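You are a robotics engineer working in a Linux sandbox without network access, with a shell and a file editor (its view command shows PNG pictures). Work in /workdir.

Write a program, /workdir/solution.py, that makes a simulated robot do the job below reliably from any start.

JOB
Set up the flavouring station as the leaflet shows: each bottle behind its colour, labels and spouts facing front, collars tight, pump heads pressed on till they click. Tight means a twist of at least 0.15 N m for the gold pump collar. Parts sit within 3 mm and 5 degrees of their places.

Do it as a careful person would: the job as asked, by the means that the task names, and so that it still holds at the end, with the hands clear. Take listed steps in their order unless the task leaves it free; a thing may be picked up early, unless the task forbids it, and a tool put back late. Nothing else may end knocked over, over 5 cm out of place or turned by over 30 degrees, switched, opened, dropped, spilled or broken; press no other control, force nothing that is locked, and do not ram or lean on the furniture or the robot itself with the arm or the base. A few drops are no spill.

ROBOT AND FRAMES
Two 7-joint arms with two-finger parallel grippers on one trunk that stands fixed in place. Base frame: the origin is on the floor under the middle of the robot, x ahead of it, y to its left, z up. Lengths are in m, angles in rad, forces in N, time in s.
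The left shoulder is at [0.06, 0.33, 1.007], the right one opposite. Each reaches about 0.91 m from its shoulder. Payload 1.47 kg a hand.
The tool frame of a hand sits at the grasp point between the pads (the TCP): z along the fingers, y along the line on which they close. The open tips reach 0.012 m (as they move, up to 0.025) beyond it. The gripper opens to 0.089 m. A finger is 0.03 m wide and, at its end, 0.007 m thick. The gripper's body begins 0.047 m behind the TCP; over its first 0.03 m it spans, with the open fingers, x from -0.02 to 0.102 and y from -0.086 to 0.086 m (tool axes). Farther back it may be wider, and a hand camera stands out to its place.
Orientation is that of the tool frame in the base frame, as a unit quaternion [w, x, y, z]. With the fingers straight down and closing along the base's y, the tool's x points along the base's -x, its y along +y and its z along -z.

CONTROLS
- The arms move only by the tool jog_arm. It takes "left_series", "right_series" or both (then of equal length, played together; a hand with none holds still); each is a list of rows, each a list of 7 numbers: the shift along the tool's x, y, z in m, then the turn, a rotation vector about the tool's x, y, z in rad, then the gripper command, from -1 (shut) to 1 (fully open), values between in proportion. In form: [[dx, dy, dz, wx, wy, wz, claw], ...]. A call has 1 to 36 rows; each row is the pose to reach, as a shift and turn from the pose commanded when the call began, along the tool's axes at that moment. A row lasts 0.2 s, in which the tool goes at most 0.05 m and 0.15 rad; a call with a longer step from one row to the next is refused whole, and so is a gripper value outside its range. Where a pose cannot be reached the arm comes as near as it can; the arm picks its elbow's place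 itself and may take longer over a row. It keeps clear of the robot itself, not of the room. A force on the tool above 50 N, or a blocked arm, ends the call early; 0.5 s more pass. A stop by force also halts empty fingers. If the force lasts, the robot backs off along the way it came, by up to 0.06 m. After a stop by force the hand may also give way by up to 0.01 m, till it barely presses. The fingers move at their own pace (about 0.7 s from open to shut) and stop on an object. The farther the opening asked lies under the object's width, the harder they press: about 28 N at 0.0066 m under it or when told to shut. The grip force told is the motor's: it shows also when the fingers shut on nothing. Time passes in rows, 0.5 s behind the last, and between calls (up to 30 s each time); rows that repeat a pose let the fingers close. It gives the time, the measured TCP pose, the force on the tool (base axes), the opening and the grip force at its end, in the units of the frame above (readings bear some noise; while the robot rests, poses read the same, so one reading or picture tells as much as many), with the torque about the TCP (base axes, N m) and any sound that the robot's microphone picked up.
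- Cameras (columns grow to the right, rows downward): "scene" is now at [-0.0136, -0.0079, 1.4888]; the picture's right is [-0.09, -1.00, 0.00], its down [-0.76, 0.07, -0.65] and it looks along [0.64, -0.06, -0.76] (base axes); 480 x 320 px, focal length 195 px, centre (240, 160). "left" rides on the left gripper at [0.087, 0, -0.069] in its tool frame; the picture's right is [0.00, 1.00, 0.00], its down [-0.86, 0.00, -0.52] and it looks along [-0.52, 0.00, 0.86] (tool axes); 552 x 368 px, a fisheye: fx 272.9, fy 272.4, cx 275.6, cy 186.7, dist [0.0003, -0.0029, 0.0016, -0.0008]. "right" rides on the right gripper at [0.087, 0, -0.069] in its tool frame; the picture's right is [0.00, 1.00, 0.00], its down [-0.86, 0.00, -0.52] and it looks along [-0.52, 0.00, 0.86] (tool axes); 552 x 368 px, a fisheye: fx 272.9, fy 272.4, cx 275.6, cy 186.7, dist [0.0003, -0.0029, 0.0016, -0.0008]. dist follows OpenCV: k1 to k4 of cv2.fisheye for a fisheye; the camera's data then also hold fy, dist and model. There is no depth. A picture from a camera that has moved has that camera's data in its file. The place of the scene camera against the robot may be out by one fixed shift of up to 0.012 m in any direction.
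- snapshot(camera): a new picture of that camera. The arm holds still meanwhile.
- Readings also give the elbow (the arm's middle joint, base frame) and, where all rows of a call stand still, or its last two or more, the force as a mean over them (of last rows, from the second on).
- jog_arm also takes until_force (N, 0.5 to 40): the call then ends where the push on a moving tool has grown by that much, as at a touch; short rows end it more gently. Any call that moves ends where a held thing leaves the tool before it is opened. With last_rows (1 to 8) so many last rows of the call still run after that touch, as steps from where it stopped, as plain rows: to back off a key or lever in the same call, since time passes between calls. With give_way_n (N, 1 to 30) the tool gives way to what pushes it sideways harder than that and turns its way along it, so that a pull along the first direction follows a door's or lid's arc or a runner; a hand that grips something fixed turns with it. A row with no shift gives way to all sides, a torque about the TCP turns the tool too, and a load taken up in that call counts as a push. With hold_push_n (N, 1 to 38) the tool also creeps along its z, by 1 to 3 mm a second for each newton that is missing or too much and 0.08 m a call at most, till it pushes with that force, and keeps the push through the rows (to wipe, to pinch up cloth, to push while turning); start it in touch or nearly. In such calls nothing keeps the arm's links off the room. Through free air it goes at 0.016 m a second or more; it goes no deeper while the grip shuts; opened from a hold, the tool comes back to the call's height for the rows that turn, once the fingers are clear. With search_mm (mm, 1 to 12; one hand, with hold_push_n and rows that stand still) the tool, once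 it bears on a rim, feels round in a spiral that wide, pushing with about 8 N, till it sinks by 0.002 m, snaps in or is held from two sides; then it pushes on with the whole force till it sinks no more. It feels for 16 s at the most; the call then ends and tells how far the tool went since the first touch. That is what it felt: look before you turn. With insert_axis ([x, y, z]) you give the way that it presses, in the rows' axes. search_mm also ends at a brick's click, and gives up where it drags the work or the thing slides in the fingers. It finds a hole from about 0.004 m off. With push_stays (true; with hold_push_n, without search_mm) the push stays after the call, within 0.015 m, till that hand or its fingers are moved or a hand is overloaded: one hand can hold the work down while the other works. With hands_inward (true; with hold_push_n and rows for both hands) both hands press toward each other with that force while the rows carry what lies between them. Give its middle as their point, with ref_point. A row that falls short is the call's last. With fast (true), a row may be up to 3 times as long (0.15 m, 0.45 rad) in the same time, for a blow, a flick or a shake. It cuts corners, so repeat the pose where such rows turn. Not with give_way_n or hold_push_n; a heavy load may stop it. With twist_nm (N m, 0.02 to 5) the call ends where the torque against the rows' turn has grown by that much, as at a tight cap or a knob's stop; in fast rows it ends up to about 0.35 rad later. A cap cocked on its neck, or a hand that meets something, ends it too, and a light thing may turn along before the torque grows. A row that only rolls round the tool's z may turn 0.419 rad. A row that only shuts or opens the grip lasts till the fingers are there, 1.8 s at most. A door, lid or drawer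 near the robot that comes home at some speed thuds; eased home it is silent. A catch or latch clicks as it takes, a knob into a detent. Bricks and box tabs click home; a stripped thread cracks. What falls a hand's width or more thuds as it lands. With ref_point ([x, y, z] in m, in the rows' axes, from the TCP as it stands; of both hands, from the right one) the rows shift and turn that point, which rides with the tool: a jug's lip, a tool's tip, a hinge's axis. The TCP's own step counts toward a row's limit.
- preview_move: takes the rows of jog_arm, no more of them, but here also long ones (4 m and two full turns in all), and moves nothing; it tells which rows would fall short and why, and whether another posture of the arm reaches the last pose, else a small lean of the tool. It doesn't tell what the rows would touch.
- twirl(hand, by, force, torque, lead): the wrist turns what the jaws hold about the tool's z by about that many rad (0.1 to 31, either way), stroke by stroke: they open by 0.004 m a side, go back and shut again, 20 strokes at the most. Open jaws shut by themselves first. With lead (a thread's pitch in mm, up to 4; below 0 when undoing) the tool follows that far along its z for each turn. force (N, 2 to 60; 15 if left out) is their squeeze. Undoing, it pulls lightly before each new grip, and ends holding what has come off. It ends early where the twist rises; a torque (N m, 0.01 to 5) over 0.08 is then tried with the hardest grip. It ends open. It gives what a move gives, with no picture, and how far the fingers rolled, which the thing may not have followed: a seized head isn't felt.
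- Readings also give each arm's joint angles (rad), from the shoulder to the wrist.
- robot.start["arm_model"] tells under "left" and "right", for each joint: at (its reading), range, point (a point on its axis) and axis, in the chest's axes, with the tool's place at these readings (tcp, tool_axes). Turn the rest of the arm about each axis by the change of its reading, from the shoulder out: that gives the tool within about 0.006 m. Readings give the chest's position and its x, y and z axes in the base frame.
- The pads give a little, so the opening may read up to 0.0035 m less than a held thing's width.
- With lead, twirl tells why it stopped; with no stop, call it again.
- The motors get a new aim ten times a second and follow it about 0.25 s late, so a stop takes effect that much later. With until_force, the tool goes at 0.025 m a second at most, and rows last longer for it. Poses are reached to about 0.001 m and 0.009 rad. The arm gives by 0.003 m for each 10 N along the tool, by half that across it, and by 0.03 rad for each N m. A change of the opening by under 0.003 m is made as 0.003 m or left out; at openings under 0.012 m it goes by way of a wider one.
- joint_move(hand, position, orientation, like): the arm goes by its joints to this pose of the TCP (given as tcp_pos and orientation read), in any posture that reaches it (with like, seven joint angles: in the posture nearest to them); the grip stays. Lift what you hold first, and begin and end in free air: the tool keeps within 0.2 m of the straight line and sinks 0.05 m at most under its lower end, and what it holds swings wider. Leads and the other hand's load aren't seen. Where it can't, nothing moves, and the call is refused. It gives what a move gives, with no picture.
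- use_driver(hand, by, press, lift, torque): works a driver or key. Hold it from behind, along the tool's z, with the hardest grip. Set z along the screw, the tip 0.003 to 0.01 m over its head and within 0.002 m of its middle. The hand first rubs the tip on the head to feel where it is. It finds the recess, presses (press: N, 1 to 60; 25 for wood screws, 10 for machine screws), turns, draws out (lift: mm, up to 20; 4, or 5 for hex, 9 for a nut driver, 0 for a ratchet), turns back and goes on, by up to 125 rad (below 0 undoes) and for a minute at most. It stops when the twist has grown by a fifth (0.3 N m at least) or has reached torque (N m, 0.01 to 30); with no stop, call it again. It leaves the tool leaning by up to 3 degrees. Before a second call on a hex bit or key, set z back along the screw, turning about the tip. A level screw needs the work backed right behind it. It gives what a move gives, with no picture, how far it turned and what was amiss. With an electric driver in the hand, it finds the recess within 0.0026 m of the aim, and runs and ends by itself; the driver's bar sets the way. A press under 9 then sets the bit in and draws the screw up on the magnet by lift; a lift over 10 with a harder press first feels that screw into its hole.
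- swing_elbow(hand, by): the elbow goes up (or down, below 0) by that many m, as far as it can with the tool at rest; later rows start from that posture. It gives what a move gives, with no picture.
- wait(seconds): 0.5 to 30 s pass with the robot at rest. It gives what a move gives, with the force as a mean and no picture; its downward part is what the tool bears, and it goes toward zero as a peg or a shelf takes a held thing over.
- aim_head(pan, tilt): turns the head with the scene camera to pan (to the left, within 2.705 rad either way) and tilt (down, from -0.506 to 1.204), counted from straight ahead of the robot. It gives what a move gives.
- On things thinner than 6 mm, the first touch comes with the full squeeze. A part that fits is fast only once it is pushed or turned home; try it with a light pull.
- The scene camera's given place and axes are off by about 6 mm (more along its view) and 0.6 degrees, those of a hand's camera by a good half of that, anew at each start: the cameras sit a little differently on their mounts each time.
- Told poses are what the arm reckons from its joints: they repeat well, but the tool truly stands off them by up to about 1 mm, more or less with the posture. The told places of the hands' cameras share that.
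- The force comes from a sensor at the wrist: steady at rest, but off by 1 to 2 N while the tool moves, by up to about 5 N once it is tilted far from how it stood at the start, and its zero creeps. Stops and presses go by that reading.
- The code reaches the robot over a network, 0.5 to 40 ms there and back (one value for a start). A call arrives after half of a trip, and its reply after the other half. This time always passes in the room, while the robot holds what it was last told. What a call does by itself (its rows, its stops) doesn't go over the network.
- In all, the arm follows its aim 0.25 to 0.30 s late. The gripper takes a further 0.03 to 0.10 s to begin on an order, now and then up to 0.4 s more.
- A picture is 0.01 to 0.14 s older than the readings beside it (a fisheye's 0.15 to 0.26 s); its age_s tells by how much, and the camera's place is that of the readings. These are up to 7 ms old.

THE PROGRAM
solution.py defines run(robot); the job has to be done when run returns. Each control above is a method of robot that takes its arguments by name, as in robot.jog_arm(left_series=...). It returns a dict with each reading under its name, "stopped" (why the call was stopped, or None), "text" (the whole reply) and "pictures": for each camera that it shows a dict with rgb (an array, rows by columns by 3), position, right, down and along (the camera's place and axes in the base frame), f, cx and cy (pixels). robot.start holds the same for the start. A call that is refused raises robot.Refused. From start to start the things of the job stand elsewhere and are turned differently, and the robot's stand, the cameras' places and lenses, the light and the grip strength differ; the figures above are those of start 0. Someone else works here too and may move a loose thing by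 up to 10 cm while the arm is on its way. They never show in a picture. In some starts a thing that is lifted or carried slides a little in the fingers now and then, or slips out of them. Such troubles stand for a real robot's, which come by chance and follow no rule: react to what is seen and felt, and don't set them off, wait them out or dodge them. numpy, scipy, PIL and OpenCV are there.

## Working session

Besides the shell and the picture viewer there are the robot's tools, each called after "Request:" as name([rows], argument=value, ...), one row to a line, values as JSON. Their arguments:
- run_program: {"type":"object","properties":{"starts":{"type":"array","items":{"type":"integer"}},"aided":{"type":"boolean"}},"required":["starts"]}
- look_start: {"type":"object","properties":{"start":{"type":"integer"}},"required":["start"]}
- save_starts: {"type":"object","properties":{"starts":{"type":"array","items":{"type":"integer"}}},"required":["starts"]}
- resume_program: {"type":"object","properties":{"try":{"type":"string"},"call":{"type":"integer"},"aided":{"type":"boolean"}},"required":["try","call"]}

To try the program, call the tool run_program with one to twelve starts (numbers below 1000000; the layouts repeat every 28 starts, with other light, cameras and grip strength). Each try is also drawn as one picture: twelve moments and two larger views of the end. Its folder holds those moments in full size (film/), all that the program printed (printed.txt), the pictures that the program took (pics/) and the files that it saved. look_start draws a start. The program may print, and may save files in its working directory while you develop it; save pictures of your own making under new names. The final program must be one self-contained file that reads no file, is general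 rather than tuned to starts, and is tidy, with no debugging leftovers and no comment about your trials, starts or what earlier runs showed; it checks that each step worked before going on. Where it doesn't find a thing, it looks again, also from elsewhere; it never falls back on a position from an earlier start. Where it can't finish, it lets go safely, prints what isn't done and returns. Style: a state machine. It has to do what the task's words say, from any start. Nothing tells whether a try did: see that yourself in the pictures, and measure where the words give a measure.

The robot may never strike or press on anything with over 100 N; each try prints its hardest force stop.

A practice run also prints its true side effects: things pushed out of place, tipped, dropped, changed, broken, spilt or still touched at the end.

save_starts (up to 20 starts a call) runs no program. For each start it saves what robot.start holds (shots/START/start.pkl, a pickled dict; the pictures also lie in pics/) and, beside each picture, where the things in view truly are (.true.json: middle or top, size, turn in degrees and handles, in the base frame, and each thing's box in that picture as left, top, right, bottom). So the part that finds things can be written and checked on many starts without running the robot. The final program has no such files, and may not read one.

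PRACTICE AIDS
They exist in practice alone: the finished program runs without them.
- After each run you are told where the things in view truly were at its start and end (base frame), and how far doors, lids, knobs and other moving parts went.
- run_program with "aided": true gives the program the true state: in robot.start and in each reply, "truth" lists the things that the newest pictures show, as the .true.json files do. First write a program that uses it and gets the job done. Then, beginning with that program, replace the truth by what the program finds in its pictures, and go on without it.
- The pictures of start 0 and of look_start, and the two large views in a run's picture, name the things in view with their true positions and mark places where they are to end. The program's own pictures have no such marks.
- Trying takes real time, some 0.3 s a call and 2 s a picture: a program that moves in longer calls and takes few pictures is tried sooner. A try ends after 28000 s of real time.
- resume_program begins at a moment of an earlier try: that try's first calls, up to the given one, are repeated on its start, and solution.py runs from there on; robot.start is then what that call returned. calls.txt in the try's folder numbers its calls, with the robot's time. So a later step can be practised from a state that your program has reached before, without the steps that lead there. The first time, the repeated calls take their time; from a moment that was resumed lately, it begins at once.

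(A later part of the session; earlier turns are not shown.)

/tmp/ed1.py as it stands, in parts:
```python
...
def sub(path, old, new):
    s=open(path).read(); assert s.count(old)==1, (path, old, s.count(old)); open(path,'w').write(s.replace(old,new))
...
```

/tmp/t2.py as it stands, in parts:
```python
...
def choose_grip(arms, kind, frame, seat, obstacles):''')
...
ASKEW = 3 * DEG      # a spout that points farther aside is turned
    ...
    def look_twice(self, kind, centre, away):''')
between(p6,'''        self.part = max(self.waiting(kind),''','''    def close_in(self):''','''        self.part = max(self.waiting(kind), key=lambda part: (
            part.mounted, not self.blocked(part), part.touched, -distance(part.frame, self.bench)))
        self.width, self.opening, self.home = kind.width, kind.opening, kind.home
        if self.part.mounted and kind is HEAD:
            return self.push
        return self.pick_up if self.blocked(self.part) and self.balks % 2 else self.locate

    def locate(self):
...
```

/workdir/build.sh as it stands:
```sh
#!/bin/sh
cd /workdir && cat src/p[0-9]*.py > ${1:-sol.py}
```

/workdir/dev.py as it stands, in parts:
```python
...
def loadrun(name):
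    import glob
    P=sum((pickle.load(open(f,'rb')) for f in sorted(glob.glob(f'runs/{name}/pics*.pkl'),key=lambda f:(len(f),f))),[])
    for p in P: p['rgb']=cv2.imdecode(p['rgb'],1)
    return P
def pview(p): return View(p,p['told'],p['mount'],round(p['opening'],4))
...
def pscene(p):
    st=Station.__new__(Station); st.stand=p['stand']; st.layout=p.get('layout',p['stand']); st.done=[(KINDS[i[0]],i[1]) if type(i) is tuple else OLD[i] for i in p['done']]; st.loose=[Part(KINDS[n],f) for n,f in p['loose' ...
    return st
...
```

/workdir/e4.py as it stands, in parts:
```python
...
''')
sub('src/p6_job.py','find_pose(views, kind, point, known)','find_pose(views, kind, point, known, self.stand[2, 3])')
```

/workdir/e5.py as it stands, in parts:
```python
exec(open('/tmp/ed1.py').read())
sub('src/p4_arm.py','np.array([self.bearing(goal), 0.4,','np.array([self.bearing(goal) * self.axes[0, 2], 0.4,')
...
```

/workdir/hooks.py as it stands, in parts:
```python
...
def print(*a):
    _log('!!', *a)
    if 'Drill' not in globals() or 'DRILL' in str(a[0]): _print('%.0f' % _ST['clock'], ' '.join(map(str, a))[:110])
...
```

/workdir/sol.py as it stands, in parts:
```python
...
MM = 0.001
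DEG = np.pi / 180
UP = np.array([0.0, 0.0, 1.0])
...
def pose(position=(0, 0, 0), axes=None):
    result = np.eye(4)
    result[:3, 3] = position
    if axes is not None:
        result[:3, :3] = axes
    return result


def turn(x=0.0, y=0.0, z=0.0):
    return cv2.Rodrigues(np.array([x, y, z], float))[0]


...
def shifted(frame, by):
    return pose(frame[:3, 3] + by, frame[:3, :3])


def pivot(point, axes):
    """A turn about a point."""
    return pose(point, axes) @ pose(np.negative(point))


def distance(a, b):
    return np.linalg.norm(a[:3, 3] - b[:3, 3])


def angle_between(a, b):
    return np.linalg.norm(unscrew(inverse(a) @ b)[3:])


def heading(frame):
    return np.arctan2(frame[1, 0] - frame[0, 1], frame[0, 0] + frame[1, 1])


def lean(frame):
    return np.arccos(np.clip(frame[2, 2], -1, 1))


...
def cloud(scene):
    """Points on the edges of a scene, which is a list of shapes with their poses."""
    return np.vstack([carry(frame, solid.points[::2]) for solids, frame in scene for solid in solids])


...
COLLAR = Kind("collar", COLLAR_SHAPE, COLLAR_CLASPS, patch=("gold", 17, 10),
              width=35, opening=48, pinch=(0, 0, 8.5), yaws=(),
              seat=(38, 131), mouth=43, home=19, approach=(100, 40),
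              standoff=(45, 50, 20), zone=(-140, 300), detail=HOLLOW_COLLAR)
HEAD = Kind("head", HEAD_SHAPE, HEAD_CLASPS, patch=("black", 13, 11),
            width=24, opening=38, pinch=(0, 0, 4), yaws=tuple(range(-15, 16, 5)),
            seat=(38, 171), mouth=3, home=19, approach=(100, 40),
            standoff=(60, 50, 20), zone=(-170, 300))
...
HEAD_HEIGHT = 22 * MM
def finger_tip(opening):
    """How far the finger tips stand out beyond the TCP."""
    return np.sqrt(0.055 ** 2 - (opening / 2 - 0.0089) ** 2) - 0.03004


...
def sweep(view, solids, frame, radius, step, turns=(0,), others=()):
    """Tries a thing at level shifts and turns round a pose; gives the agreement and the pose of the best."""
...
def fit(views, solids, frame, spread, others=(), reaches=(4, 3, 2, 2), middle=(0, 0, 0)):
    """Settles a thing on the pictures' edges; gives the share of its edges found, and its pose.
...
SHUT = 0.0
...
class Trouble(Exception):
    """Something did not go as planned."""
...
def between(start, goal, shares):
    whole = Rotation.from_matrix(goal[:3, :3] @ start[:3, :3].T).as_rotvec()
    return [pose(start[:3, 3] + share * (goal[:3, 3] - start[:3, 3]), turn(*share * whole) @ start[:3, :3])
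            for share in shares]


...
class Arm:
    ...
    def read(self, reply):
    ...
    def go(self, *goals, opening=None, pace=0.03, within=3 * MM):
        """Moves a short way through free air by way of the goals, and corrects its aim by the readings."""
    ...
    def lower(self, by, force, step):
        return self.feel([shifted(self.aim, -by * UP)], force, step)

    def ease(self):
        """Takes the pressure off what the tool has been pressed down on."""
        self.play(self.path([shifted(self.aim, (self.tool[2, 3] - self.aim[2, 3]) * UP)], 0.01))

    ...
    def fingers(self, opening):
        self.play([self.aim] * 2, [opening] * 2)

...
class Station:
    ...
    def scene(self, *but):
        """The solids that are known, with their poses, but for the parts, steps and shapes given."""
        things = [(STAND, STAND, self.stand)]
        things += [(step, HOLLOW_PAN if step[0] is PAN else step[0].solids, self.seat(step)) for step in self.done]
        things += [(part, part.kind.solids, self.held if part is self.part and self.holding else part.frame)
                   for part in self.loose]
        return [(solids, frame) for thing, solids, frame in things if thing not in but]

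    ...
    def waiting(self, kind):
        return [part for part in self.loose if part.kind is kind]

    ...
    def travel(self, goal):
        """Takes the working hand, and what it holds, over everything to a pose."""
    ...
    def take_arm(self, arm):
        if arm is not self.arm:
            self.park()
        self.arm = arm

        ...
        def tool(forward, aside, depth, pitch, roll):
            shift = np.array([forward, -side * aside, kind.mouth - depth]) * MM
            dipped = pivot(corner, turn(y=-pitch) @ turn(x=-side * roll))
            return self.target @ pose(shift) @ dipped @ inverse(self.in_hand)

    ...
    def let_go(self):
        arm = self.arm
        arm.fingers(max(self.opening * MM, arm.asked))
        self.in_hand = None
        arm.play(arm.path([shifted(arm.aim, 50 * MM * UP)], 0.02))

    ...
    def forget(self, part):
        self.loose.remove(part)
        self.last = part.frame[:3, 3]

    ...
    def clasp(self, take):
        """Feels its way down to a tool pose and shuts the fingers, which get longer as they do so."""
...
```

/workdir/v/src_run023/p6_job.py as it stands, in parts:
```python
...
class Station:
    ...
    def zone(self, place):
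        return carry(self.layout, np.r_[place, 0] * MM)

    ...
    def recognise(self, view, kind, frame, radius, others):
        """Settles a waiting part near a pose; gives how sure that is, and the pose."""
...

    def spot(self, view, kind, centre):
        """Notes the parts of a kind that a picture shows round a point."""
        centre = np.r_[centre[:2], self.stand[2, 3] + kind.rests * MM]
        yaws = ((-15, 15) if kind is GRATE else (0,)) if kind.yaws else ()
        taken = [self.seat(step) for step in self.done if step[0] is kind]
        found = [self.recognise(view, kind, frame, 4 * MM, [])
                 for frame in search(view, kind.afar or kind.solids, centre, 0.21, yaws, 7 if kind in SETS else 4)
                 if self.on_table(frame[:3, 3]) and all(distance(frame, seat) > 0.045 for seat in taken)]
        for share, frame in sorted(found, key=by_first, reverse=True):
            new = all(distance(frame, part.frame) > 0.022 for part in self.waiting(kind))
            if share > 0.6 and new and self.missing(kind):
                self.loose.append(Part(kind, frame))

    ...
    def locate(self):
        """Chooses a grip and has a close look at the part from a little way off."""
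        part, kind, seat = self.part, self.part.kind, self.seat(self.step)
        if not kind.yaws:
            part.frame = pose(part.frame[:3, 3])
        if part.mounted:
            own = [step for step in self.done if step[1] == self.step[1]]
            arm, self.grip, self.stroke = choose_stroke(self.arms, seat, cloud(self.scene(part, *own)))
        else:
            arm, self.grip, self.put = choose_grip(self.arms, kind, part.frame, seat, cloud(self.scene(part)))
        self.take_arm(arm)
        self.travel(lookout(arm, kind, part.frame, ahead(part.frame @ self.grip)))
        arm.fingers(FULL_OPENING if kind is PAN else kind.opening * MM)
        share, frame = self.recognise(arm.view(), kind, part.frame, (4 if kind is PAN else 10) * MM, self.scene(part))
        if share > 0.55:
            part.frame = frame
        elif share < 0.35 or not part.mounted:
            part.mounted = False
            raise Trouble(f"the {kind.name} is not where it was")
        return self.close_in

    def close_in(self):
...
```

```bash
cd /workdir && python3 - <<'E'
s=open('/tmp/t2.py').read()
s=s.replace('''        self.part = max(self.waiting(kind), key=lambda part: (
            part.mounted, not self.blocked(part), part.touched, -distance(part.frame, self.bench)))
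        self.width, self.opening, self.home = kind.width, kind.opening, kind.home
        if self.part.mounted and kind is HEAD:
            return self.push
        return self.pick_up if self.blocked(self.part) and self.balks % 2 else self.locate
''','''        self.part = max(self.waiting(kind), key=self.rank)
        self.width, self.opening, self.home = kind.width, kind.opening, kind.home
        return self.push if self.part.mounted and kind is HEAD else self.locate
''')
s+='''
sub(p6,"""    def on_table(self, points):""","""    def rank(self, part):
        \\"\\"\\"Orders parts of one kind: one that is on its bottle, one with room round it, one begun with, a near one.\\"\\"\\"
        free = not hemmed_in(part.kind, part.frame, cloud(self.scene(part)))
        return part.mounted, free, part.touched, -distance(part.frame, self.bench)

    def on_table(self, points):""")
between(p6,"""    def push(self):""","""    def let_go(self):""",\'\'\'    def grip_on_pump(self, frame):
        """Chooses the arm for a head that sits on its pump; gives the tool's pose in the head's frame."""
        arm, grip, _ = choose_grip(self.arms, HEAD, frame, self.seat(self.step), self.round_bottle())
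        self.take_arm(arm)
        return grip

    def push(self):
        """Presses on the top of a head with shut fingers, till it clicks or is found to be down."""
        seat = self.seat(self.step)
        axes, arm = (seat @ self.grip_on_pump(seat))[:3, :3], self.arm
        top = np.r_[self.target[:2, 3], seat[2, 3] + HEAD_HEIGHT]
        down = pose(top, axes) @ pose((14.5 * MM, 0, 2.1 * MM - finger_tip(SHUT)))
        self.travel(shifted(down, 35 * MM * UP))
        arm.fingers(SHUT)
        arm.go(shifted(down, 22 * MM * UP), within=MM)
        if not arm.lower(28 * MM, 3.5, 1.5 * MM):
            self.part.mounted = False
            raise Trouble("the head is not on the pump")
        for _ in range(6):
            if not arm.clicked and arm.force[2] < 45:
                arm.lower(10 * MM, 30, MM)
        home = arm.clicked or arm.tool[2, 3] < down[2, 3] + MM
        arm.ease()
        if not home:
            raise Trouble("the head does not click")
        return self.release

    def turn_spout(self):
        """Takes a head that has clicked and turns it on its stem till the spout faces front."""
        frame = self.part.frame
        self.setbacks += 1
        self.clasp(frame @ self.grip_on_pump(frame))
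        self.arm.go(pivot(frame[:3, 3], turn(z=heading(self.stand) - heading(frame))) @ self.arm.aim)
        return self.release

\'\'\')
sub(p6,"""        return self.tick_off if self.part.mounted else self.verify""","""        return self.tick_off if self.part.kind is COLLAR else self.verify""")
sub(p6,"""and lean(frame) < 5 * DEG:
                return self.tick_off
""","""and lean(frame) < 5 * DEG:
                self.part.frame = frame
                return self.turn_spout if kind is HEAD and angle_between(frame, seat) > ASKEW else self.tick_off
""")
sub(p6,"""        self.forget(part)
        if not part.touched:
""","""        if part.touched:
            self.review(part)
        self.forget(part)
        if not part.touched and self.balks < 3:
""")
'''
open('/tmp/t2.py','w').write(s)
E
python3 /tmp/t2.py && ./build.sh && python3 -c "import sol" && diff <(cat v/src_run023/*.py) sol.py | head -220
```

```text
278c278
< HEAD_TRAVEL = 8 * MM
---
> HEAD_TRAVEL = 6.5 * MM
982a983,986
> def grip_poses(kind, tilt):
>     return [grip_pose(kind, yaw, tilt) for yaw in (np.multiply(kind.yaws, DEG) if kind.yaws else YAWS)]
> 
> 
1038a1043,1048
> def hemmed_in(kind, frame, obstacles):
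>     """Whether other things leave the fingers no room round an upright part."""
>     points = near(obstacles, pinch_point(kind, frame))
>     return all(room(frame @ grip, kind.opening * MM, points) < MM for grip in grip_poses(kind, BEST_TILT))
> 
> 
1046c1056
<             grips = [grip_pose(kind, yaw, tilt) for yaw in (np.multiply(kind.yaws, DEG) if kind.yaws else YAWS)]
---
>             grips = grip_poses(kind, tilt)
1154c1164
<         grips = [grip_pose(COLLAR, yaw, tilt) for yaw in YAWS]
---
>         grips = grip_poses(COLLAR, tilt)
1208c1218,1219
< TIGHT = 0.24
---
> TIGHT = 0.24         # N m, well above the twist that is asked for
> ASKEW = 3 * DEG      # a spout that points farther aside is turned
1215c1226
<     mounted: bool = False     # a collar or head that sits on its bottle but is not fast yet
---
>     mounted: bool = False     # a collar or head that sits on its bottle but is not finished yet
1260c1271,1273
<                 state = self.recover if self.setbacks <= MOST_SETBACKS else self.give_up
---
>                 state = self.recover
>             if state and self.setbacks > MOST_SETBACKS:
>                 state = self.give_up
1281a1295,1298
>     def round_bottle(self):
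>         """Points on what stands round the bottle that is being fitted."""
>         return cloud(self.scene(self.part, *(step for step in self.done if step[1] == self.step[1])))
> 
1296a1314,1318
>     def rank(self, part):
>         """Orders parts of one kind: one that is on its bottle, one with room round it, one begun with, a near one."""
>         free = not hemmed_in(part.kind, part.frame, cloud(self.scene(part)))
>         return part.mounted, free, part.touched, -distance(part.frame, self.bench)
> 
1332a1355,1357
>     def take_arm_for(self, point):
>         self.take_arm(self.arms[0 if point[1] > 0 else 1])
> 
1350,1351c1375,1378
<         frame = sweep(view, kind.solids, frame, radius, 2 * MM, turns, others)[1]
<         return fit([view], kind.solids, frame, (3, 3, 0.5, 0.1, 0.1, 4 if kind.yaws else 0.01), others, middle=middle)
---
>         spread = (3, 3, 0.5, 0.1, 0.1, 4 if kind.yaws else 0.01)
>         guesses = (sweep(view, kind.solids, frame @ pose(axes=turn(z=yaw * DEG)), radius, 2 * MM, turns, others)[1]
>                    for yaw in (range(-36, 37, 12) if kind is HEAD else [0]))
>         return max((fit([view], kind.solids, guess, spread, others, middle=middle) for guess in guesses), key=by_first)
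1378c1405
<         self.take_arm(self.arms[0 if centre[1] > 0 else 1])
---
>         self.take_arm_for(centre)
1384a1412,1425
>     def review(self, part):
>         """Looks whether a part's neighbours are still where they were, and for those that are not."""
>         neighbours = [other for other in self.loose if other is not part and distance(other.frame, part.frame) < 0.15]
>         if not neighbours:
>             return
>         centre = np.r_[part.frame[:2, 3], self.stand[2, 3]]
>         self.take_arm_for(centre)
>         view = self.look_at(centre, shift=(-120 * any(other.kind.is_bottle for other in neighbours), 0, 0))
>         gone = [other for other in neighbours if in_sight(view, other.kind.solids, other.frame, self.scene(other))
>                 and self.recognise(view, other.kind, other.frame, 4 * MM, self.scene(other))[0] < 0.45]
>         self.loose = [other for other in self.loose if other not in gone]
>         for other in gone:
>             self.survey(np.r_[other.frame[:2, 3], self.stand[2, 3]], [other.kind])
> 
1387c1428
<         self.take_arm(self.arms[0 if centre[1] > 0 else 1])
---
>         self.take_arm_for(centre)
1516,1517c1557
<         self.part = max(self.waiting(kind),
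<                         key=lambda part: (part.mounted, part.touched, -distance(part.frame, self.bench)))
---
>         self.part = max(self.waiting(kind), key=self.rank)
1527,1528c1567
<             own = [step for step in self.done if step[1] == self.step[1]]
<             arm, self.grip, self.stroke = choose_stroke(self.arms, seat, cloud(self.scene(part, *own)))
---
>             arm, self.grip, self.stroke = choose_stroke(self.arms, seat, self.round_bottle())
1747a1787,1792
>     def grip_on_pump(self, frame):
>         """Chooses the arm for a head that sits on its pump; gives the tool's pose in the head's frame."""
>         arm, grip, _ = choose_grip(self.arms, HEAD, frame, self.seat(self.step), self.round_bottle())
>         self.take_arm(arm)
>         return grip
> 
1750,1752c1795,1798
<         arm = self.arm
<         top = np.r_[self.target[:2, 3], self.seat(self.step)[2, 3] + HEAD_HEIGHT]
<         down = pose(top, (self.target @ self.put)[:3, :3]) @ pose((14.5 * MM, 0, 2.1 * MM - finger_tip(SHUT)))
---
>         seat = self.seat(self.step)
>         axes, arm = (seat @ self.grip_on_pump(seat))[:3, :3], self.arm
>         top = np.r_[self.target[:2, 3], seat[2, 3] + HEAD_HEIGHT]
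>         down = pose(top, axes) @ pose((14.5 * MM, 0, 2.1 * MM - finger_tip(SHUT)))
1762c1808
<         home = arm.clicked or arm.tool[2, 3] < down[2, 3] + 2 * MM
---
>         home = arm.clicked or arm.tool[2, 3] < down[2, 3] + MM
1764d1809
<         arm.go(shifted(arm.aim, 30 * MM * UP))
1767c1812,1820
<         return self.tick_off
---
>         return self.release
> 
>     def turn_spout(self):
>         """Takes a head that has clicked and turns it on its stem till the spout faces front."""
>         frame = self.part.frame
>         self.setbacks += 1
>         self.clasp(frame @ self.grip_on_pump(frame))
>         self.arm.go(pivot(frame[:3, 3], turn(z=heading(self.stand) - heading(frame))) @ self.arm.aim)
>         return self.release
1778c1831
<         return self.tick_off if self.part.mounted else self.verify
---
>         return self.tick_off if self.part.kind is COLLAR else self.verify
1792c1845,1846
<                 return self.tick_off
---
>                 self.part.frame = frame
>                 return self.turn_spout if kind is HEAD and angle_between(frame, seat) > ASKEW else self.tick_off
1842a1897,1898
>         if part.touched:
>             self.review(part)
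1844c1900
<         if not part.touched:
---
>         if not part.touched and self.balks < 3:
1910,1911d1965
<         if self.setbacks > MOST_SETBACKS:
<             return self.give_up
```

```bash
cd /workdir && python3 - <<'E'
exec(open('/tmp/ed1.py').read())
p6='src/p6_job.py'
sub(p6,'''down[2, 3] + MM
        arm.ease()
''','''down[2, 3] + 2 * MM
        arm.ease()
        arm.go(shifted(arm.aim, 30 * MM * UP))
''')
E
./build.sh && cat > a12.py <<'E'
# head recognition in locate / survey pictures: share at best yaw, and best share at a wrong yaw
import sys,glob,time
from dev import *
R=[]
for d in sorted(glob.glob('runs/%s_*'%sys.argv[1])):
    P=loadrun(d[5:]); out=[]
    for i,p in enumerate(P):
        if p['tag']=='locate' and p['part'][0]=='head':
            st=pscene(p); v=pview(p); F0=p['part'][1]; q=min(st.loose,key=lambda q:distance(q.frame,F0)); o=st.scene(q)
            t=time.time(); sh,F=st.recognise(v,HEAD,F0,10*MM,o); t=time.time()-t
            w=[fit([v],HEAD.solids,sweep(v,HEAD.solids,F@pose(axes=turn(z=a*DEG)),4*MM,2*MM,np.array([-4,0,4])*DEG,o)[1],(3,3,.5,.1,.1,4),o) for a in range(24,337,24)]
            w=max((s for s,G in w if angle_between(G,F)>8*DEG),default=0)
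            out.append('%.2f/%.2f %+.0f>%+.1f'%(sh,w,heading(F0)/DEG,heading(F)/DEG))
    print(d[-3:],' | '.join(out),'%.2fs'%t,flush=True)
E
export OMP_NUM_THREADS=1; python3 a12.py 022 > /tmp/a.txt & python3 a12.py 023 > /tmp/b.txt; wait; cat /tmp/a.txt /tmp/b.txt
```

```text
112 0.94/0.61 +1>-0.2 | 0.95/0.58 -0>-0.3 | 0.84/0.51 -0>-0.3 | 0.87/0.62 -1>-0.2 0.21s
113 0.84/0.59 +1>+0.8 | 0.86/0.54 +1>+0.7 | 0.85/0.54 +1>+0.9 | 0.90/0.61 +1>+0.8 0.20s
114 0.89/0.60 +5>+3.9 | 0.91/0.55 +4>+3.9 | 0.95/0.57 +4>+4.0 | 0.90/0.62 +3>+3.9 0.20s
115 0.90/0.58 +1>-0.0 | 0.92/0.58 +0>+0.1 | 0.92/0.53 -0>+0.1 | 0.93/0.61 -1>+0.1 0.20s
116 0.91/0.62 +1>-0.1 | 0.88/0.55 +1>-0.1 | 0.93/0.56 +0>+0.1 | 0.91/0.57 -1>+0.1 0.20s
117 0.90/0.59 +0>-0.0 | 0.91/0.55 +0>+0.0 | 0.91/0.55 +0>-0.1 | 0.92/0.58 -1>-0.0 0.21s
118 0.93/0.58 +1>+0.0 | 0.94/0.55 +1>-0.2 | 0.93/0.56 +0>-0.1 | 0.95/0.59 -1>-0.1 0.21s
119 0.91/0.65 -1>-2.0 | 0.93/0.56 -2>-2.0 | 0.92/0.56 -2>-2.0 | 0.92/0.61 -3>-2.2 0.20s
120 0.91/0.58 -0>-0.9 | 0.88/0.52 -0>-0.8 | 0.83/0.52 -1>-0.9 | 0.92/0.64 -1>-0.8 0.21s
121 0.89/0.59 +2>+1.6 | 0.82/0.52 +2>+1.6 | 0.83/0.55 +2>+1.6 | 0.91/0.61 +1>+1.5 0.21s
122 0.93/0.53 +2>+0.4 | 0.95/0.55 +1>+0.2 | 0.95/0.57 -0>+0.3 | 0.94/0.58 -0>+0.1 0.21s
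123 0.90/0.60 +4>+3.0 | 0.91/0.58 +3>+3.0 | 0.89/0.58 +3>+2.9 | 0.93/0.60 +2>+3.0 0.21s
124 0.90/0.60 +2>+0.7 | 0.90/0.56 +1>+0.6 | 0.91/0.55 +1>+0.6 | 0.91/0.58 -0>+0.6 0.19s
125 0.90/0.60 +1>+0.2 | 0.90/0.57 +1>+0.2 | 0.91/0.56 +0>+0.2 | 0.93/0.62 -0>+0.1 0.20s
126 0.92/0.63 +1>-0.0 | 0.84/0.50 +1>-0.3 | 0.89/0.52 +0>-0.2 | 0.98/0.60 -0>-0.1 0.20s
127 0.93/0.62 +2>+1.6 | 0.95/0.56 +2>+1.7 | 0.93/0.58 +2>+1.7 | 0.93/0.68 -5>+1.6 0.19s
128 0.90/0.59 +2>+1.4 | 0.87/0.59 +2>+1.8 | 0.86/0.62 +2>+1.8 | 0.88/0.57 +2>+1.8 | 1.00/0.70 -11>-11.6 | 0.09/0.09 +1>-27.4 | 0.97/0.56 +14>+14.1 | 0.88/0.55 -20>+2.0 | 0.86/0.57 +2>+1.9 0.20s
129 0.92/0.64 +1>-0.1 | 0.91/0.55 +0>-0.1 | 0.92/0.55 -0>+0.1 | 0.93/0.57 -1>-0.1 0.21s
130 0.88/0.57 -1>-1.4 | 0.83/0.54 -1>-1.3 | 0.84/0.53 -1>-1.4 | 0.91/0.61 -2>-1.3 | 1.00/0.56 +12>+11.5 0.21s
131 0.93/0.58 +1>+0.3 | 0.95/0.56 +1>+0.4 | 0.95/0.53 +0>+0.3 | 0.95/0.61 -1>+0.3 0.20s
132 0.86/0.55 +0>+0.1 | 0.89/0.54 +0>+0.1 | 0.88/0.54 +0>+0.2 | 0.86/0.58 -1>+0.1 0.21s
133 0.93/0.64 +1>-0.0 | 0.90/0.55 +0>+0.2 | 0.94/0.61 +0>+0.2 | 0.95/0.62 -0>+0.2 0.21s
134 0.90/0.61 +3>+3.2 | 0.78/0.51 +3>+2.9 | 0.79/0.55 +3>+3.0 | 0.78/0.56 +2>+2.9 0.23s
135 0.89/0.57 -1>-1.2 | 0.92/0.57 -1>-1.3 | 0.93/0.57 -1>-1.3 | 0.94/0.63 -2>-1.4 0.24s
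```

```bash
cd /workdir && python3 - <<'E'
exec(open('/tmp/ed1.py').read())
p6='src/p6_job.py'
between(p6,'''        spread = (3, 3, 0.5, 0.1, 0.1, 4 if kind.yaws else 0.01)
''','''    def spot(self''','''        spread, best = (3, 3, 0.5, 0.1, 0.1, 4 if kind.yaws else 0.01), (0, frame)
        for yaw in sorted(range(-180, 180, 12), key=abs) if kind is HEAD else [0]:    # a spout may point anywhere
            guess = sweep(view, kind.solids, frame @ pose(axes=turn(z=yaw * DEG)), radius, 2 * MM, turns, others)[1]
            share, guess = fit([view], kind.solids, guess, spread, others, middle=middle)
            if share > best[0] + 0.1 * (abs(yaw) > 40):
                best = share, guess
            if share > 0.8:
                break
        return best

''')
sub(p6,'''        if share > 0.55:
            part.frame = frame
        elif share < 0.35 or not part.mounted:
            part.mounted = False
            raise Trouble(f"the {kind.name} is not where it was")
        return self.close_in
''','''        if share < (0.35 if part.mounted else 0.55):
            part.mounted = False
            raise Trouble(f"the {kind.name} is not where it was")
        turned = angle_between(part.frame, frame)
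        if share > 0.55:
            part.frame = frame
        if turned > 15 * DEG:
            raise Trouble(f"the {kind.name} has been turned")
        return self.close_in
''')
E
./build.sh && cat > a13.py <<'E'
# heads in the first survey pictures
import sys,glob,time
from dev import *
for d in sorted(glob.glob('runs/%s_*'%sys.argv[1])):
    P=loadrun(d[5:]); true=[heading(p['part'][1])/DEG for p in P if p['tag']=='close_in' and p['part'][0]=='head'][0]
    for i,p in enumerate(P):
        if p['tag']=='survey' and p['cam']=='left' and not p['done'] and any('bottle' in n for n,f in p['loose']) and sum('bottle' in n for n,f in p['loose'])==4:
            st=pscene(p); st.loose=[q for q in st.loose if q.kind is not HEAD]; v=pview(p); sh=[]; rec=st.recognise
            def r(*a):
                x=rec(*a); sh.append(x); return x
            st.recognise=r; t=time.time(); st.spot(v,HEAD,st.zone(COLLAR.zone))
            print(d[-3:],i,'true %+.0f'%true,' '.join('%.2f%s%+.0f'%(s,'*' if any(q.frame is F for q in st.loose) else ' ',heading(F)/DEG) for s,F in sh),'%.1fs'%(time.time()-t),flush=True)
E
export OMP_NUM_THREADS=1; python3 a13.py 022 > /tmp/a.txt & python3 a13.py 023 > /tmp/b.txt; wait; cat /tmp/a.txt /tmp/b.txt
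```

```text
112 9 true -0 0.92*-0 0.84*-0 0.92*-1 0.71*+1 0.35 -5 0.35 +17 0.41 -15 4.3s
112 10 true -0 0.97*-1 0.91*-1 0.95*-1 0.82*+0 0.47 +180 0.34 -7 0.33 -10 4.1s
113 9 true +1 0.96*+1 0.87*+1 0.91*+1 0.78*+1 0.48 -13 0.45 +2 0.41 +8 4.2s
114 9 true +4 0.88*+5 0.91*+4 0.92*+4 0.54 -16 0.52 -10 0.50 +8 0.47 -6 4.1s
114 10 true +4 1.00*+3 0.94*+3 0.91*+4 0.93*+3 0.49 -1 0.47 -13 0.33 -11 3.8s
115 9 true -0 0.88*-0 0.96*-1 0.86*+0 0.79*+1 0.42 -13 0.44 +21 0.50 -12 4.1s
116 9 true -0 0.93*-1 0.94*+0 0.82*+1 0.85*+1 0.39 +7 0.36 -17 3.5s
117 9 true -0 0.92*+0 0.95*-1 0.82*+0 0.80*+0 0.39 -55 0.39 +6 0.29 -22 4.2s
118 9 true +0 0.93*+0 0.96*-1 0.90*+1 0.81*+1 0.37 -16 0.42 -5 0.52 +5 3.8s
119 9 true -2 0.97*-3 0.91*-2 0.93*-2 0.84*-1 0.63 +4 0.45 -14 3.4s
120 9 true -1 0.93*-1 0.91*-1 0.84*-0 0.78*-1 0.67 +15 0.48 -5 0.35 -84 4.2s
121 9 true +2 0.79*+2 0.90*+1 0.90*+2 0.78*+2 0.55 -11 0.31 -23 0.57 -44 4.7s
122 9 true +0 1.00*-0 0.91*+1 0.94*-0 0.77*+2 0.50 -21 0.40 -19 0.38 +42 3.9s
123 9 true +3 0.93*+2 0.91*+3 0.93*+3 0.79*+4 0.56 -11 0.41 +10 0.42 +3 4.2s
124 9 true +1 0.90*+1 0.93*+1 0.94*-0 0.81*+2 0.48 -9 0.55 -13 0.30 -11 4.0s
125 9 true +0 0.93*-0 0.87*+0 0.84*+1 0.91*+1 0.63 +3 0.59 +6 0.48 -19 3.9s
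126 9 true -0 0.88*+1 0.94*+0 0.88*+1 0.94*-0 0.39 +13 0.40 -16 0.39 +13 3.8s
127 9 true +2 0.96*+1 0.93*+2 0.83*+2 0.92*+2 0.49 -19 0.57 -18 3.4s
128 9 true +1 0.85*-20 0.91*+2 0.88*+1 0.82*+2 0.27 -47 0.51 +11 3.2s
128 10 true +1 0.95*+1 0.93*+1 0.86*+1 0.84*+2 0.52 +10 0.51 +6 0.54 -2 3.9s
129 10 true -0 0.94*-0 0.94*-1 0.89*+0 0.76*+1 0.32 +5 0.36 -53 0.46 +19 4.1s
129 11 true -0 0.99*-1 0.94*-1 0.95*+1 0.90*-0 0.44 +4 0.37 -6 0.45 -3 3.9s
130 9 true -1 0.97*-2 0.89*-1 0.85*-1 0.83*-1 0.58 -15 0.53 +8 0.51 -7 3.8s
131 9 true +0 1.00*-1 0.94*+1 0.95*+0 0.83*+1 0.46 +7 3.1s
132 9 true +0 0.95*-1 0.86*+0 0.86*+0 0.75*+0 0.43 -14 0.47 +0 0.46 -27 4.1s
133 9 true -0 1.00*-0 0.92*+0 0.89*+0 0.79*+0 0.51 -9 0.48 +12 3.8s
134 9 true +3 0.94*+2 0.85*+3 0.81*+3 0.82*+3 0.54 -9 0.52 +10 0.42 +5 3.9s
134 10 true +3 0.94*+2 0.93*+2 0.90*+2 0.91*+3 0.52 -19 0.28 +18 0.41 +6 4.0s
135 9 true -1 0.93*-1 0.96*-2 0.83*-1 0.87*-1 0.50 -13 0.49 -35 0.53 -2 3.9s
```

```bash
cd /workdir && ls && awk 'length>120' src/*.py && wc -l src/*.py && cat mk.sh build.sh && cat hooks.py
```

```text
a1.py
a11.py
a12.py
a13.py
a2.py
a3.py
a4.py
a5.py
a6.py
a7.py
a8.py
a9.py
an1.py
an2.py
an3.py
an4.py
an5.py
an6.py
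build.sh
dev.py
dl.sh
drill.py
e1.py
e2.py
e3.py
e4.py
e5.py
exp1.py
exp2.py
hooks.py
lg.sh
lib0.py
lib1.py
log.txt
m2.py
mk.sh
mkd.sh
mock.py
pics
runs
s1.py
s10.py
s11.py
s12.py
s13.py
s14.py
s15.py
s16.py
s17.py
s18.py
s2.py
s3.py
s4.py
s5.py
s6.py
s7.py
s8.py
s9.py
shots
sol.py
solution.py
src
start0
t1.py
t10.py
t11.py
t12.py
t13.py
t14.py
t15.py
t16.py
t17.py
t18.py
t19.py
t2.py
t20.py
t21.py
t22.py
t23.py
t24.py
t25.py
t26.py
t3.py
t4.py
t5.py
t6.py
t7.py
t8.py
t9.py
t_order.py
tools.py
v
   171 src/p1_geometry.py
   135 src/p2_shapes.py
   372 src/p3_vision.py
   276 src/p4_arm.py
   248 src/p5_plan.py
   812 src/p6_job.py
  2014 total
#!/bin/sh
cd /workdir && ./build.sh && cat sol.py hooks.py > solution.py && python3 -c "import solution"
#!/bin/sh
cd /workdir && cat src/p[0-9]*.py > ${1:-sol.py}


# ======== development hooks (not part of the final program)
import pickle as _pk, time as _tm, traceback as _tb
np.set_printoptions(precision=1, suppress=True, linewidth=220)
_LOG = open('log.txt', 'w'); _PICS = []; _ST = {'state': '', 'truth': [], 'clock': 0, 'n': 0}
_print = print
def _log(*a): _print(*a, file=_LOG, flush=True)
def print(*a):
    _log('!!', *a)
    if 'Drill' not in globals() or 'DRILL' in str(a[0]): _print('%.0f' % _ST['clock'], ' '.join(map(str, a))[:110])
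class _Proxy:
    def __init__(s, r): s._r = r; s.start = r.start; s.Refused = r.Refused
    def __getattr__(s, k):
        def call(**kw):
            r = getattr(s._r, k)(**kw); _ST['n'] += 1; _ST['clock'] = r.get('clock', _ST['clock'])
            if k == 'snapshot':
                _ST['truth'] = r.get('truth') or []; S = _ST['S']; arm = S.arms[kw['camera'] == 'right']
                p = dict(r['pictures'][kw['camera']]); p.update(tag=_ST['state'], note=_ST.get('note'), layout=S.layout, step=S.step and STEPS.index(S.step), cam=kw['camera'], truth=r.get('truth'), tcp=arm.tool[:3, 3], R=arm.tool[:3, :3], opening=arm.opening,
                    told=arm.mount_told, mount=arm.mount, stand=S.stand, in_hand=S.in_hand, done=[(d[0].name, d[1]) for d in S.done], loose=[(q.kind.name, q.frame) for q in S.loose], part=S.part and (S.part.kind.name, S.part.frame))
                p['rgb'] = cv2.imencode('.png', p['rgb'])[1]; _PICS.append(p); _log('  #%d pic %d' % (_ST['n'], len(_PICS) - 1))
            else:
                h = kw.get('hand') or ('left' if 'left_series' in kw else 'right')
                _log('  #%d %.1f %s %s n=%d %s' % (_ST['n'], _ST['clock'], k[:4], h[0], len(kw.get(h + '_series', [])), {a: b for a, b in kw.items() if a in ('until_force', 'twist_nm', 'hold_push_n', 'search_mm')} or ''),
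                     np.array(r[h + '_tcp_pos']) * 1e3, 'F', np.array(r[h + '_wrist_force']), 'T %.2f %.2f %.2f' % tuple(r[h + '_ft_torque']), 'op %.1f' % (r[h + '_opening'] * 1e3), 'J', np.array(r[h + '_joint angles']), (r['stopped'] or '')[:14] if 'changed by as much' in (r['stopped'] or '') else (r['stopped'] or '')[:250], r.get('heard') or '', *['%s=%s' % (a, str(b)[:200]) for a, b in r.items() if not a.startswith(('left_', 'right_', 'chest', 'head pan')) and a not in ('clock', 'stopped', 'text', 'pictures', 'truth', 'heard')])
            return r
        return call
_NAMES = {'drip pan': 'drip pan', 'grate': 'grate', 'orange bottle': 'caramel', 'green bottle': 'mint', 'red bottle': 'cherry', 'blue bottle': 'blueberry', 'pump': 'tube', 'collar': 'collar', 'head': 'head', 'stand': 'syrup stand'}
def _cmp(name, solids, F):
    P = carry(F, np.vstack([s.points for s in solids])); L = np.vstack([s.points for s in solids]); c = carry(F, (L.min(0) + L.max(0)) / 2)
    T = [t for t in _ST['truth'] if _NAMES[name] in t['name']]
    if not T: return '-'
    t = min(T, key=lambda t: np.linalg.norm(c - t['centre']))
    return '%s dyaw %.1f tilt %.1f/%s' % ((c - t['centre']) * 1e3, (heading(F) / DEG - t['yaw'] - 90 + 180) % 360 - 180, lean(F) / DEG, t['tilt'])
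def _wrap(name):
    f = getattr(Station, name)
    def g(s, *a, **kw):
        old = _ST['state']; _ST['state'] = name; t = _tm.process_time()
        if not a and name != 'lay_down': _log(name.upper(), s.step and (s.step[0].name, s.step[1]))
        if name in ('inspect', 'look_twice'): _ST['note'] = a[1]
        try: r = f(s, *a, **kw)
        finally: _ST['state'] = old
        if name in ('calibrate', 'check_stand', 'note_stand'): _log('  stand', _cmp('stand', STAND, s.stand), *([np.r_[unscrew(q.mount_error)[:3] * 1e3, unscrew(q.mount_error)[3:] / DEG] for q in s.arms] if name == 'calibrate' else []))
        if name == 'survey': _log('  known', [(q.kind.name[:6], (q.frame[:2, 3] * 1e3).round().tolist()) for q in s.loose if q.kind in a[1]])
        if name == 'dip': _log('  dip', r, 'height %.1f' % (s.height() * 1e3))
        if name == 'takes_stem': _log('  takes', r, 'height %.1f' % (s.height() * 1e3))
        if name == 'see_stand' and s.holding: _log('  carried', _cmp(s.part.kind.name, s.part.kind.solids, s.held))
        if name == 'see_target': _log('  target', (s.target - s.seat(s.step))[:3, 3] * 1e3, _cmp('pump', PUMP.solids, shifted(s.seat((PUMP, s.step[1])), (s.target - s.seat(s.step))[:3, 3])) if s.step[0] in (COLLAR, HEAD) else '')
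        if name == 'locate': _log('  part', s.part.kind.name, _cmp(s.part.kind.name, s.part.kind.solids, s.part.frame), s.arm.name, 'tilt %.0f yaw %.0f' % (np.arccos(-s.grip[2, 2]) / DEG, np.arctan2(*ahead(s.grip)[1::-1]) / DEG))
        if name == 'close_in': _log('  seen', _cmp(s.part.kind.name, s.part.kind.solids, s.part.frame))
        if name == 'grasp' and s.holding and _ST['truth']: s.arm.snapshot(); _log('  lifted', _cmp(s.part.kind.name, s.part.kind.solids, s.held))
        if name == 'inspect': _log('  inspected', a[1] * 1e3, 'share %.2f' % r[0], 'at', carry(inverse(s.stand), carry(r[1], a[0].patch[2] * MM * UP)) * 1e3, 'z', (r[1][:3, 2] * 100).round(), 'x', (r[1][:3, 0] * 100).round(), _cmp(a[0].name, a[0].solids, r[1]))
        if name == 'lay_down': _log('  laid', 'lean %.0f heading %.0f foot %.1f' % (lean(s.held) / DEG, heading(s.held) / DEG, 1e3 * (foot(s.part.kind.solids, s.held) - s.stand[2, 3])))
        if name == 'tighten': _log('  turned %.0f' % (s.part.turned / DEG))
        if name in ('insert', 'tuck'): _log('  height %.1f' % (s.height() * 1e3))
        if name == 'verify': _log('  placed', s.step[0].name, _cmp(s.step[0].name, s.step[0].solids, s.seat(s.step)))
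        if _tm.process_time() - t > 3: _log('  cpu', name, round(_tm.process_time() - t, 1))
        return r
    g.__name__ = name; setattr(Station, name, g)
for _n in 'find_stand calibrate take_stock choose locate close_in grasp bring tuck regrip insert tighten press release finish see_stand note_stand check_stand survey dip takes_stem push see_target verify recover give_up seek judge pick_up clasp inspect lay_down look_twice'.split():
    if hasattr(Station, _n): _wrap(_n)
_finish = Station.finish
def finish(s):
    out = []; _ST['state'] = 'audit'
    for c in reversed(POCKETS):
        step = (HEAD, c); seat = s.seat(step); V = s.look_twice(HEAD, carry(seat, (-0.015, 0, 0.015)), 0.19)
        sh, F = _fit(V, HEAD.solids, seat, (1.5, 1.5, 3, 1, 1, 8), s.scene(step), (5, 4, 3, 2, 2))
        out.append('%s %.2f dz %+.1f yaw %+.1f' % (c[0], sh, (F - seat)[2, 3] * 1e3, heading(F) / DEG))
    print(' | '.join(out)); return _finish(s)
if globals().get('AUDIT', True): Station.finish = finish
_fit = fit
def fit(view, solids, *a, **k):
    r = _fit(view, solids, *a, **k)
    if _ST['state'] in ('see_stand', 'see_target', 'locate', 'close_in', 'verify'): _log('  share %.2f' % r[0])
    return r
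_regrasp = choose_regrasp
def choose_regrasp(arms, kind, frame, *a):
    r = arm, take, land, width, settled = _regrasp(arms, kind, frame, *a); d = lambda T: 'yaw %.0f tilt %.0f' % (np.arctan2(*ahead(T)[1::-1]) / DEG, np.arctan2(T[:3, 2] @ ahead(T), -T[2, 2]) / DEG); L = land @ inverse(take) @ settled
    _log('  plan', arm.name, 'w', width, d(take), '->', d(land), 'lean %.0f heading %.0f' % (lean(L) / DEG, heading(L) / DEG)); return r
def run(robot):
    S = _ST['S'] = globals().get('Drill', Station)(_Proxy(robot))
    try: S.run()
    except Exception: _log(_tb.format_exc()); _print(_tb.format_exc()[-600:])
    finally: [_pk.dump(_PICS[i:i + 60], open('pics%d.pkl' % (i // 60), 'wb')) for i in range(0, len(_PICS), 60)]; _print('done', len(S.done), 'of', len(STEPS), 'clock', _ST['clock'])
```

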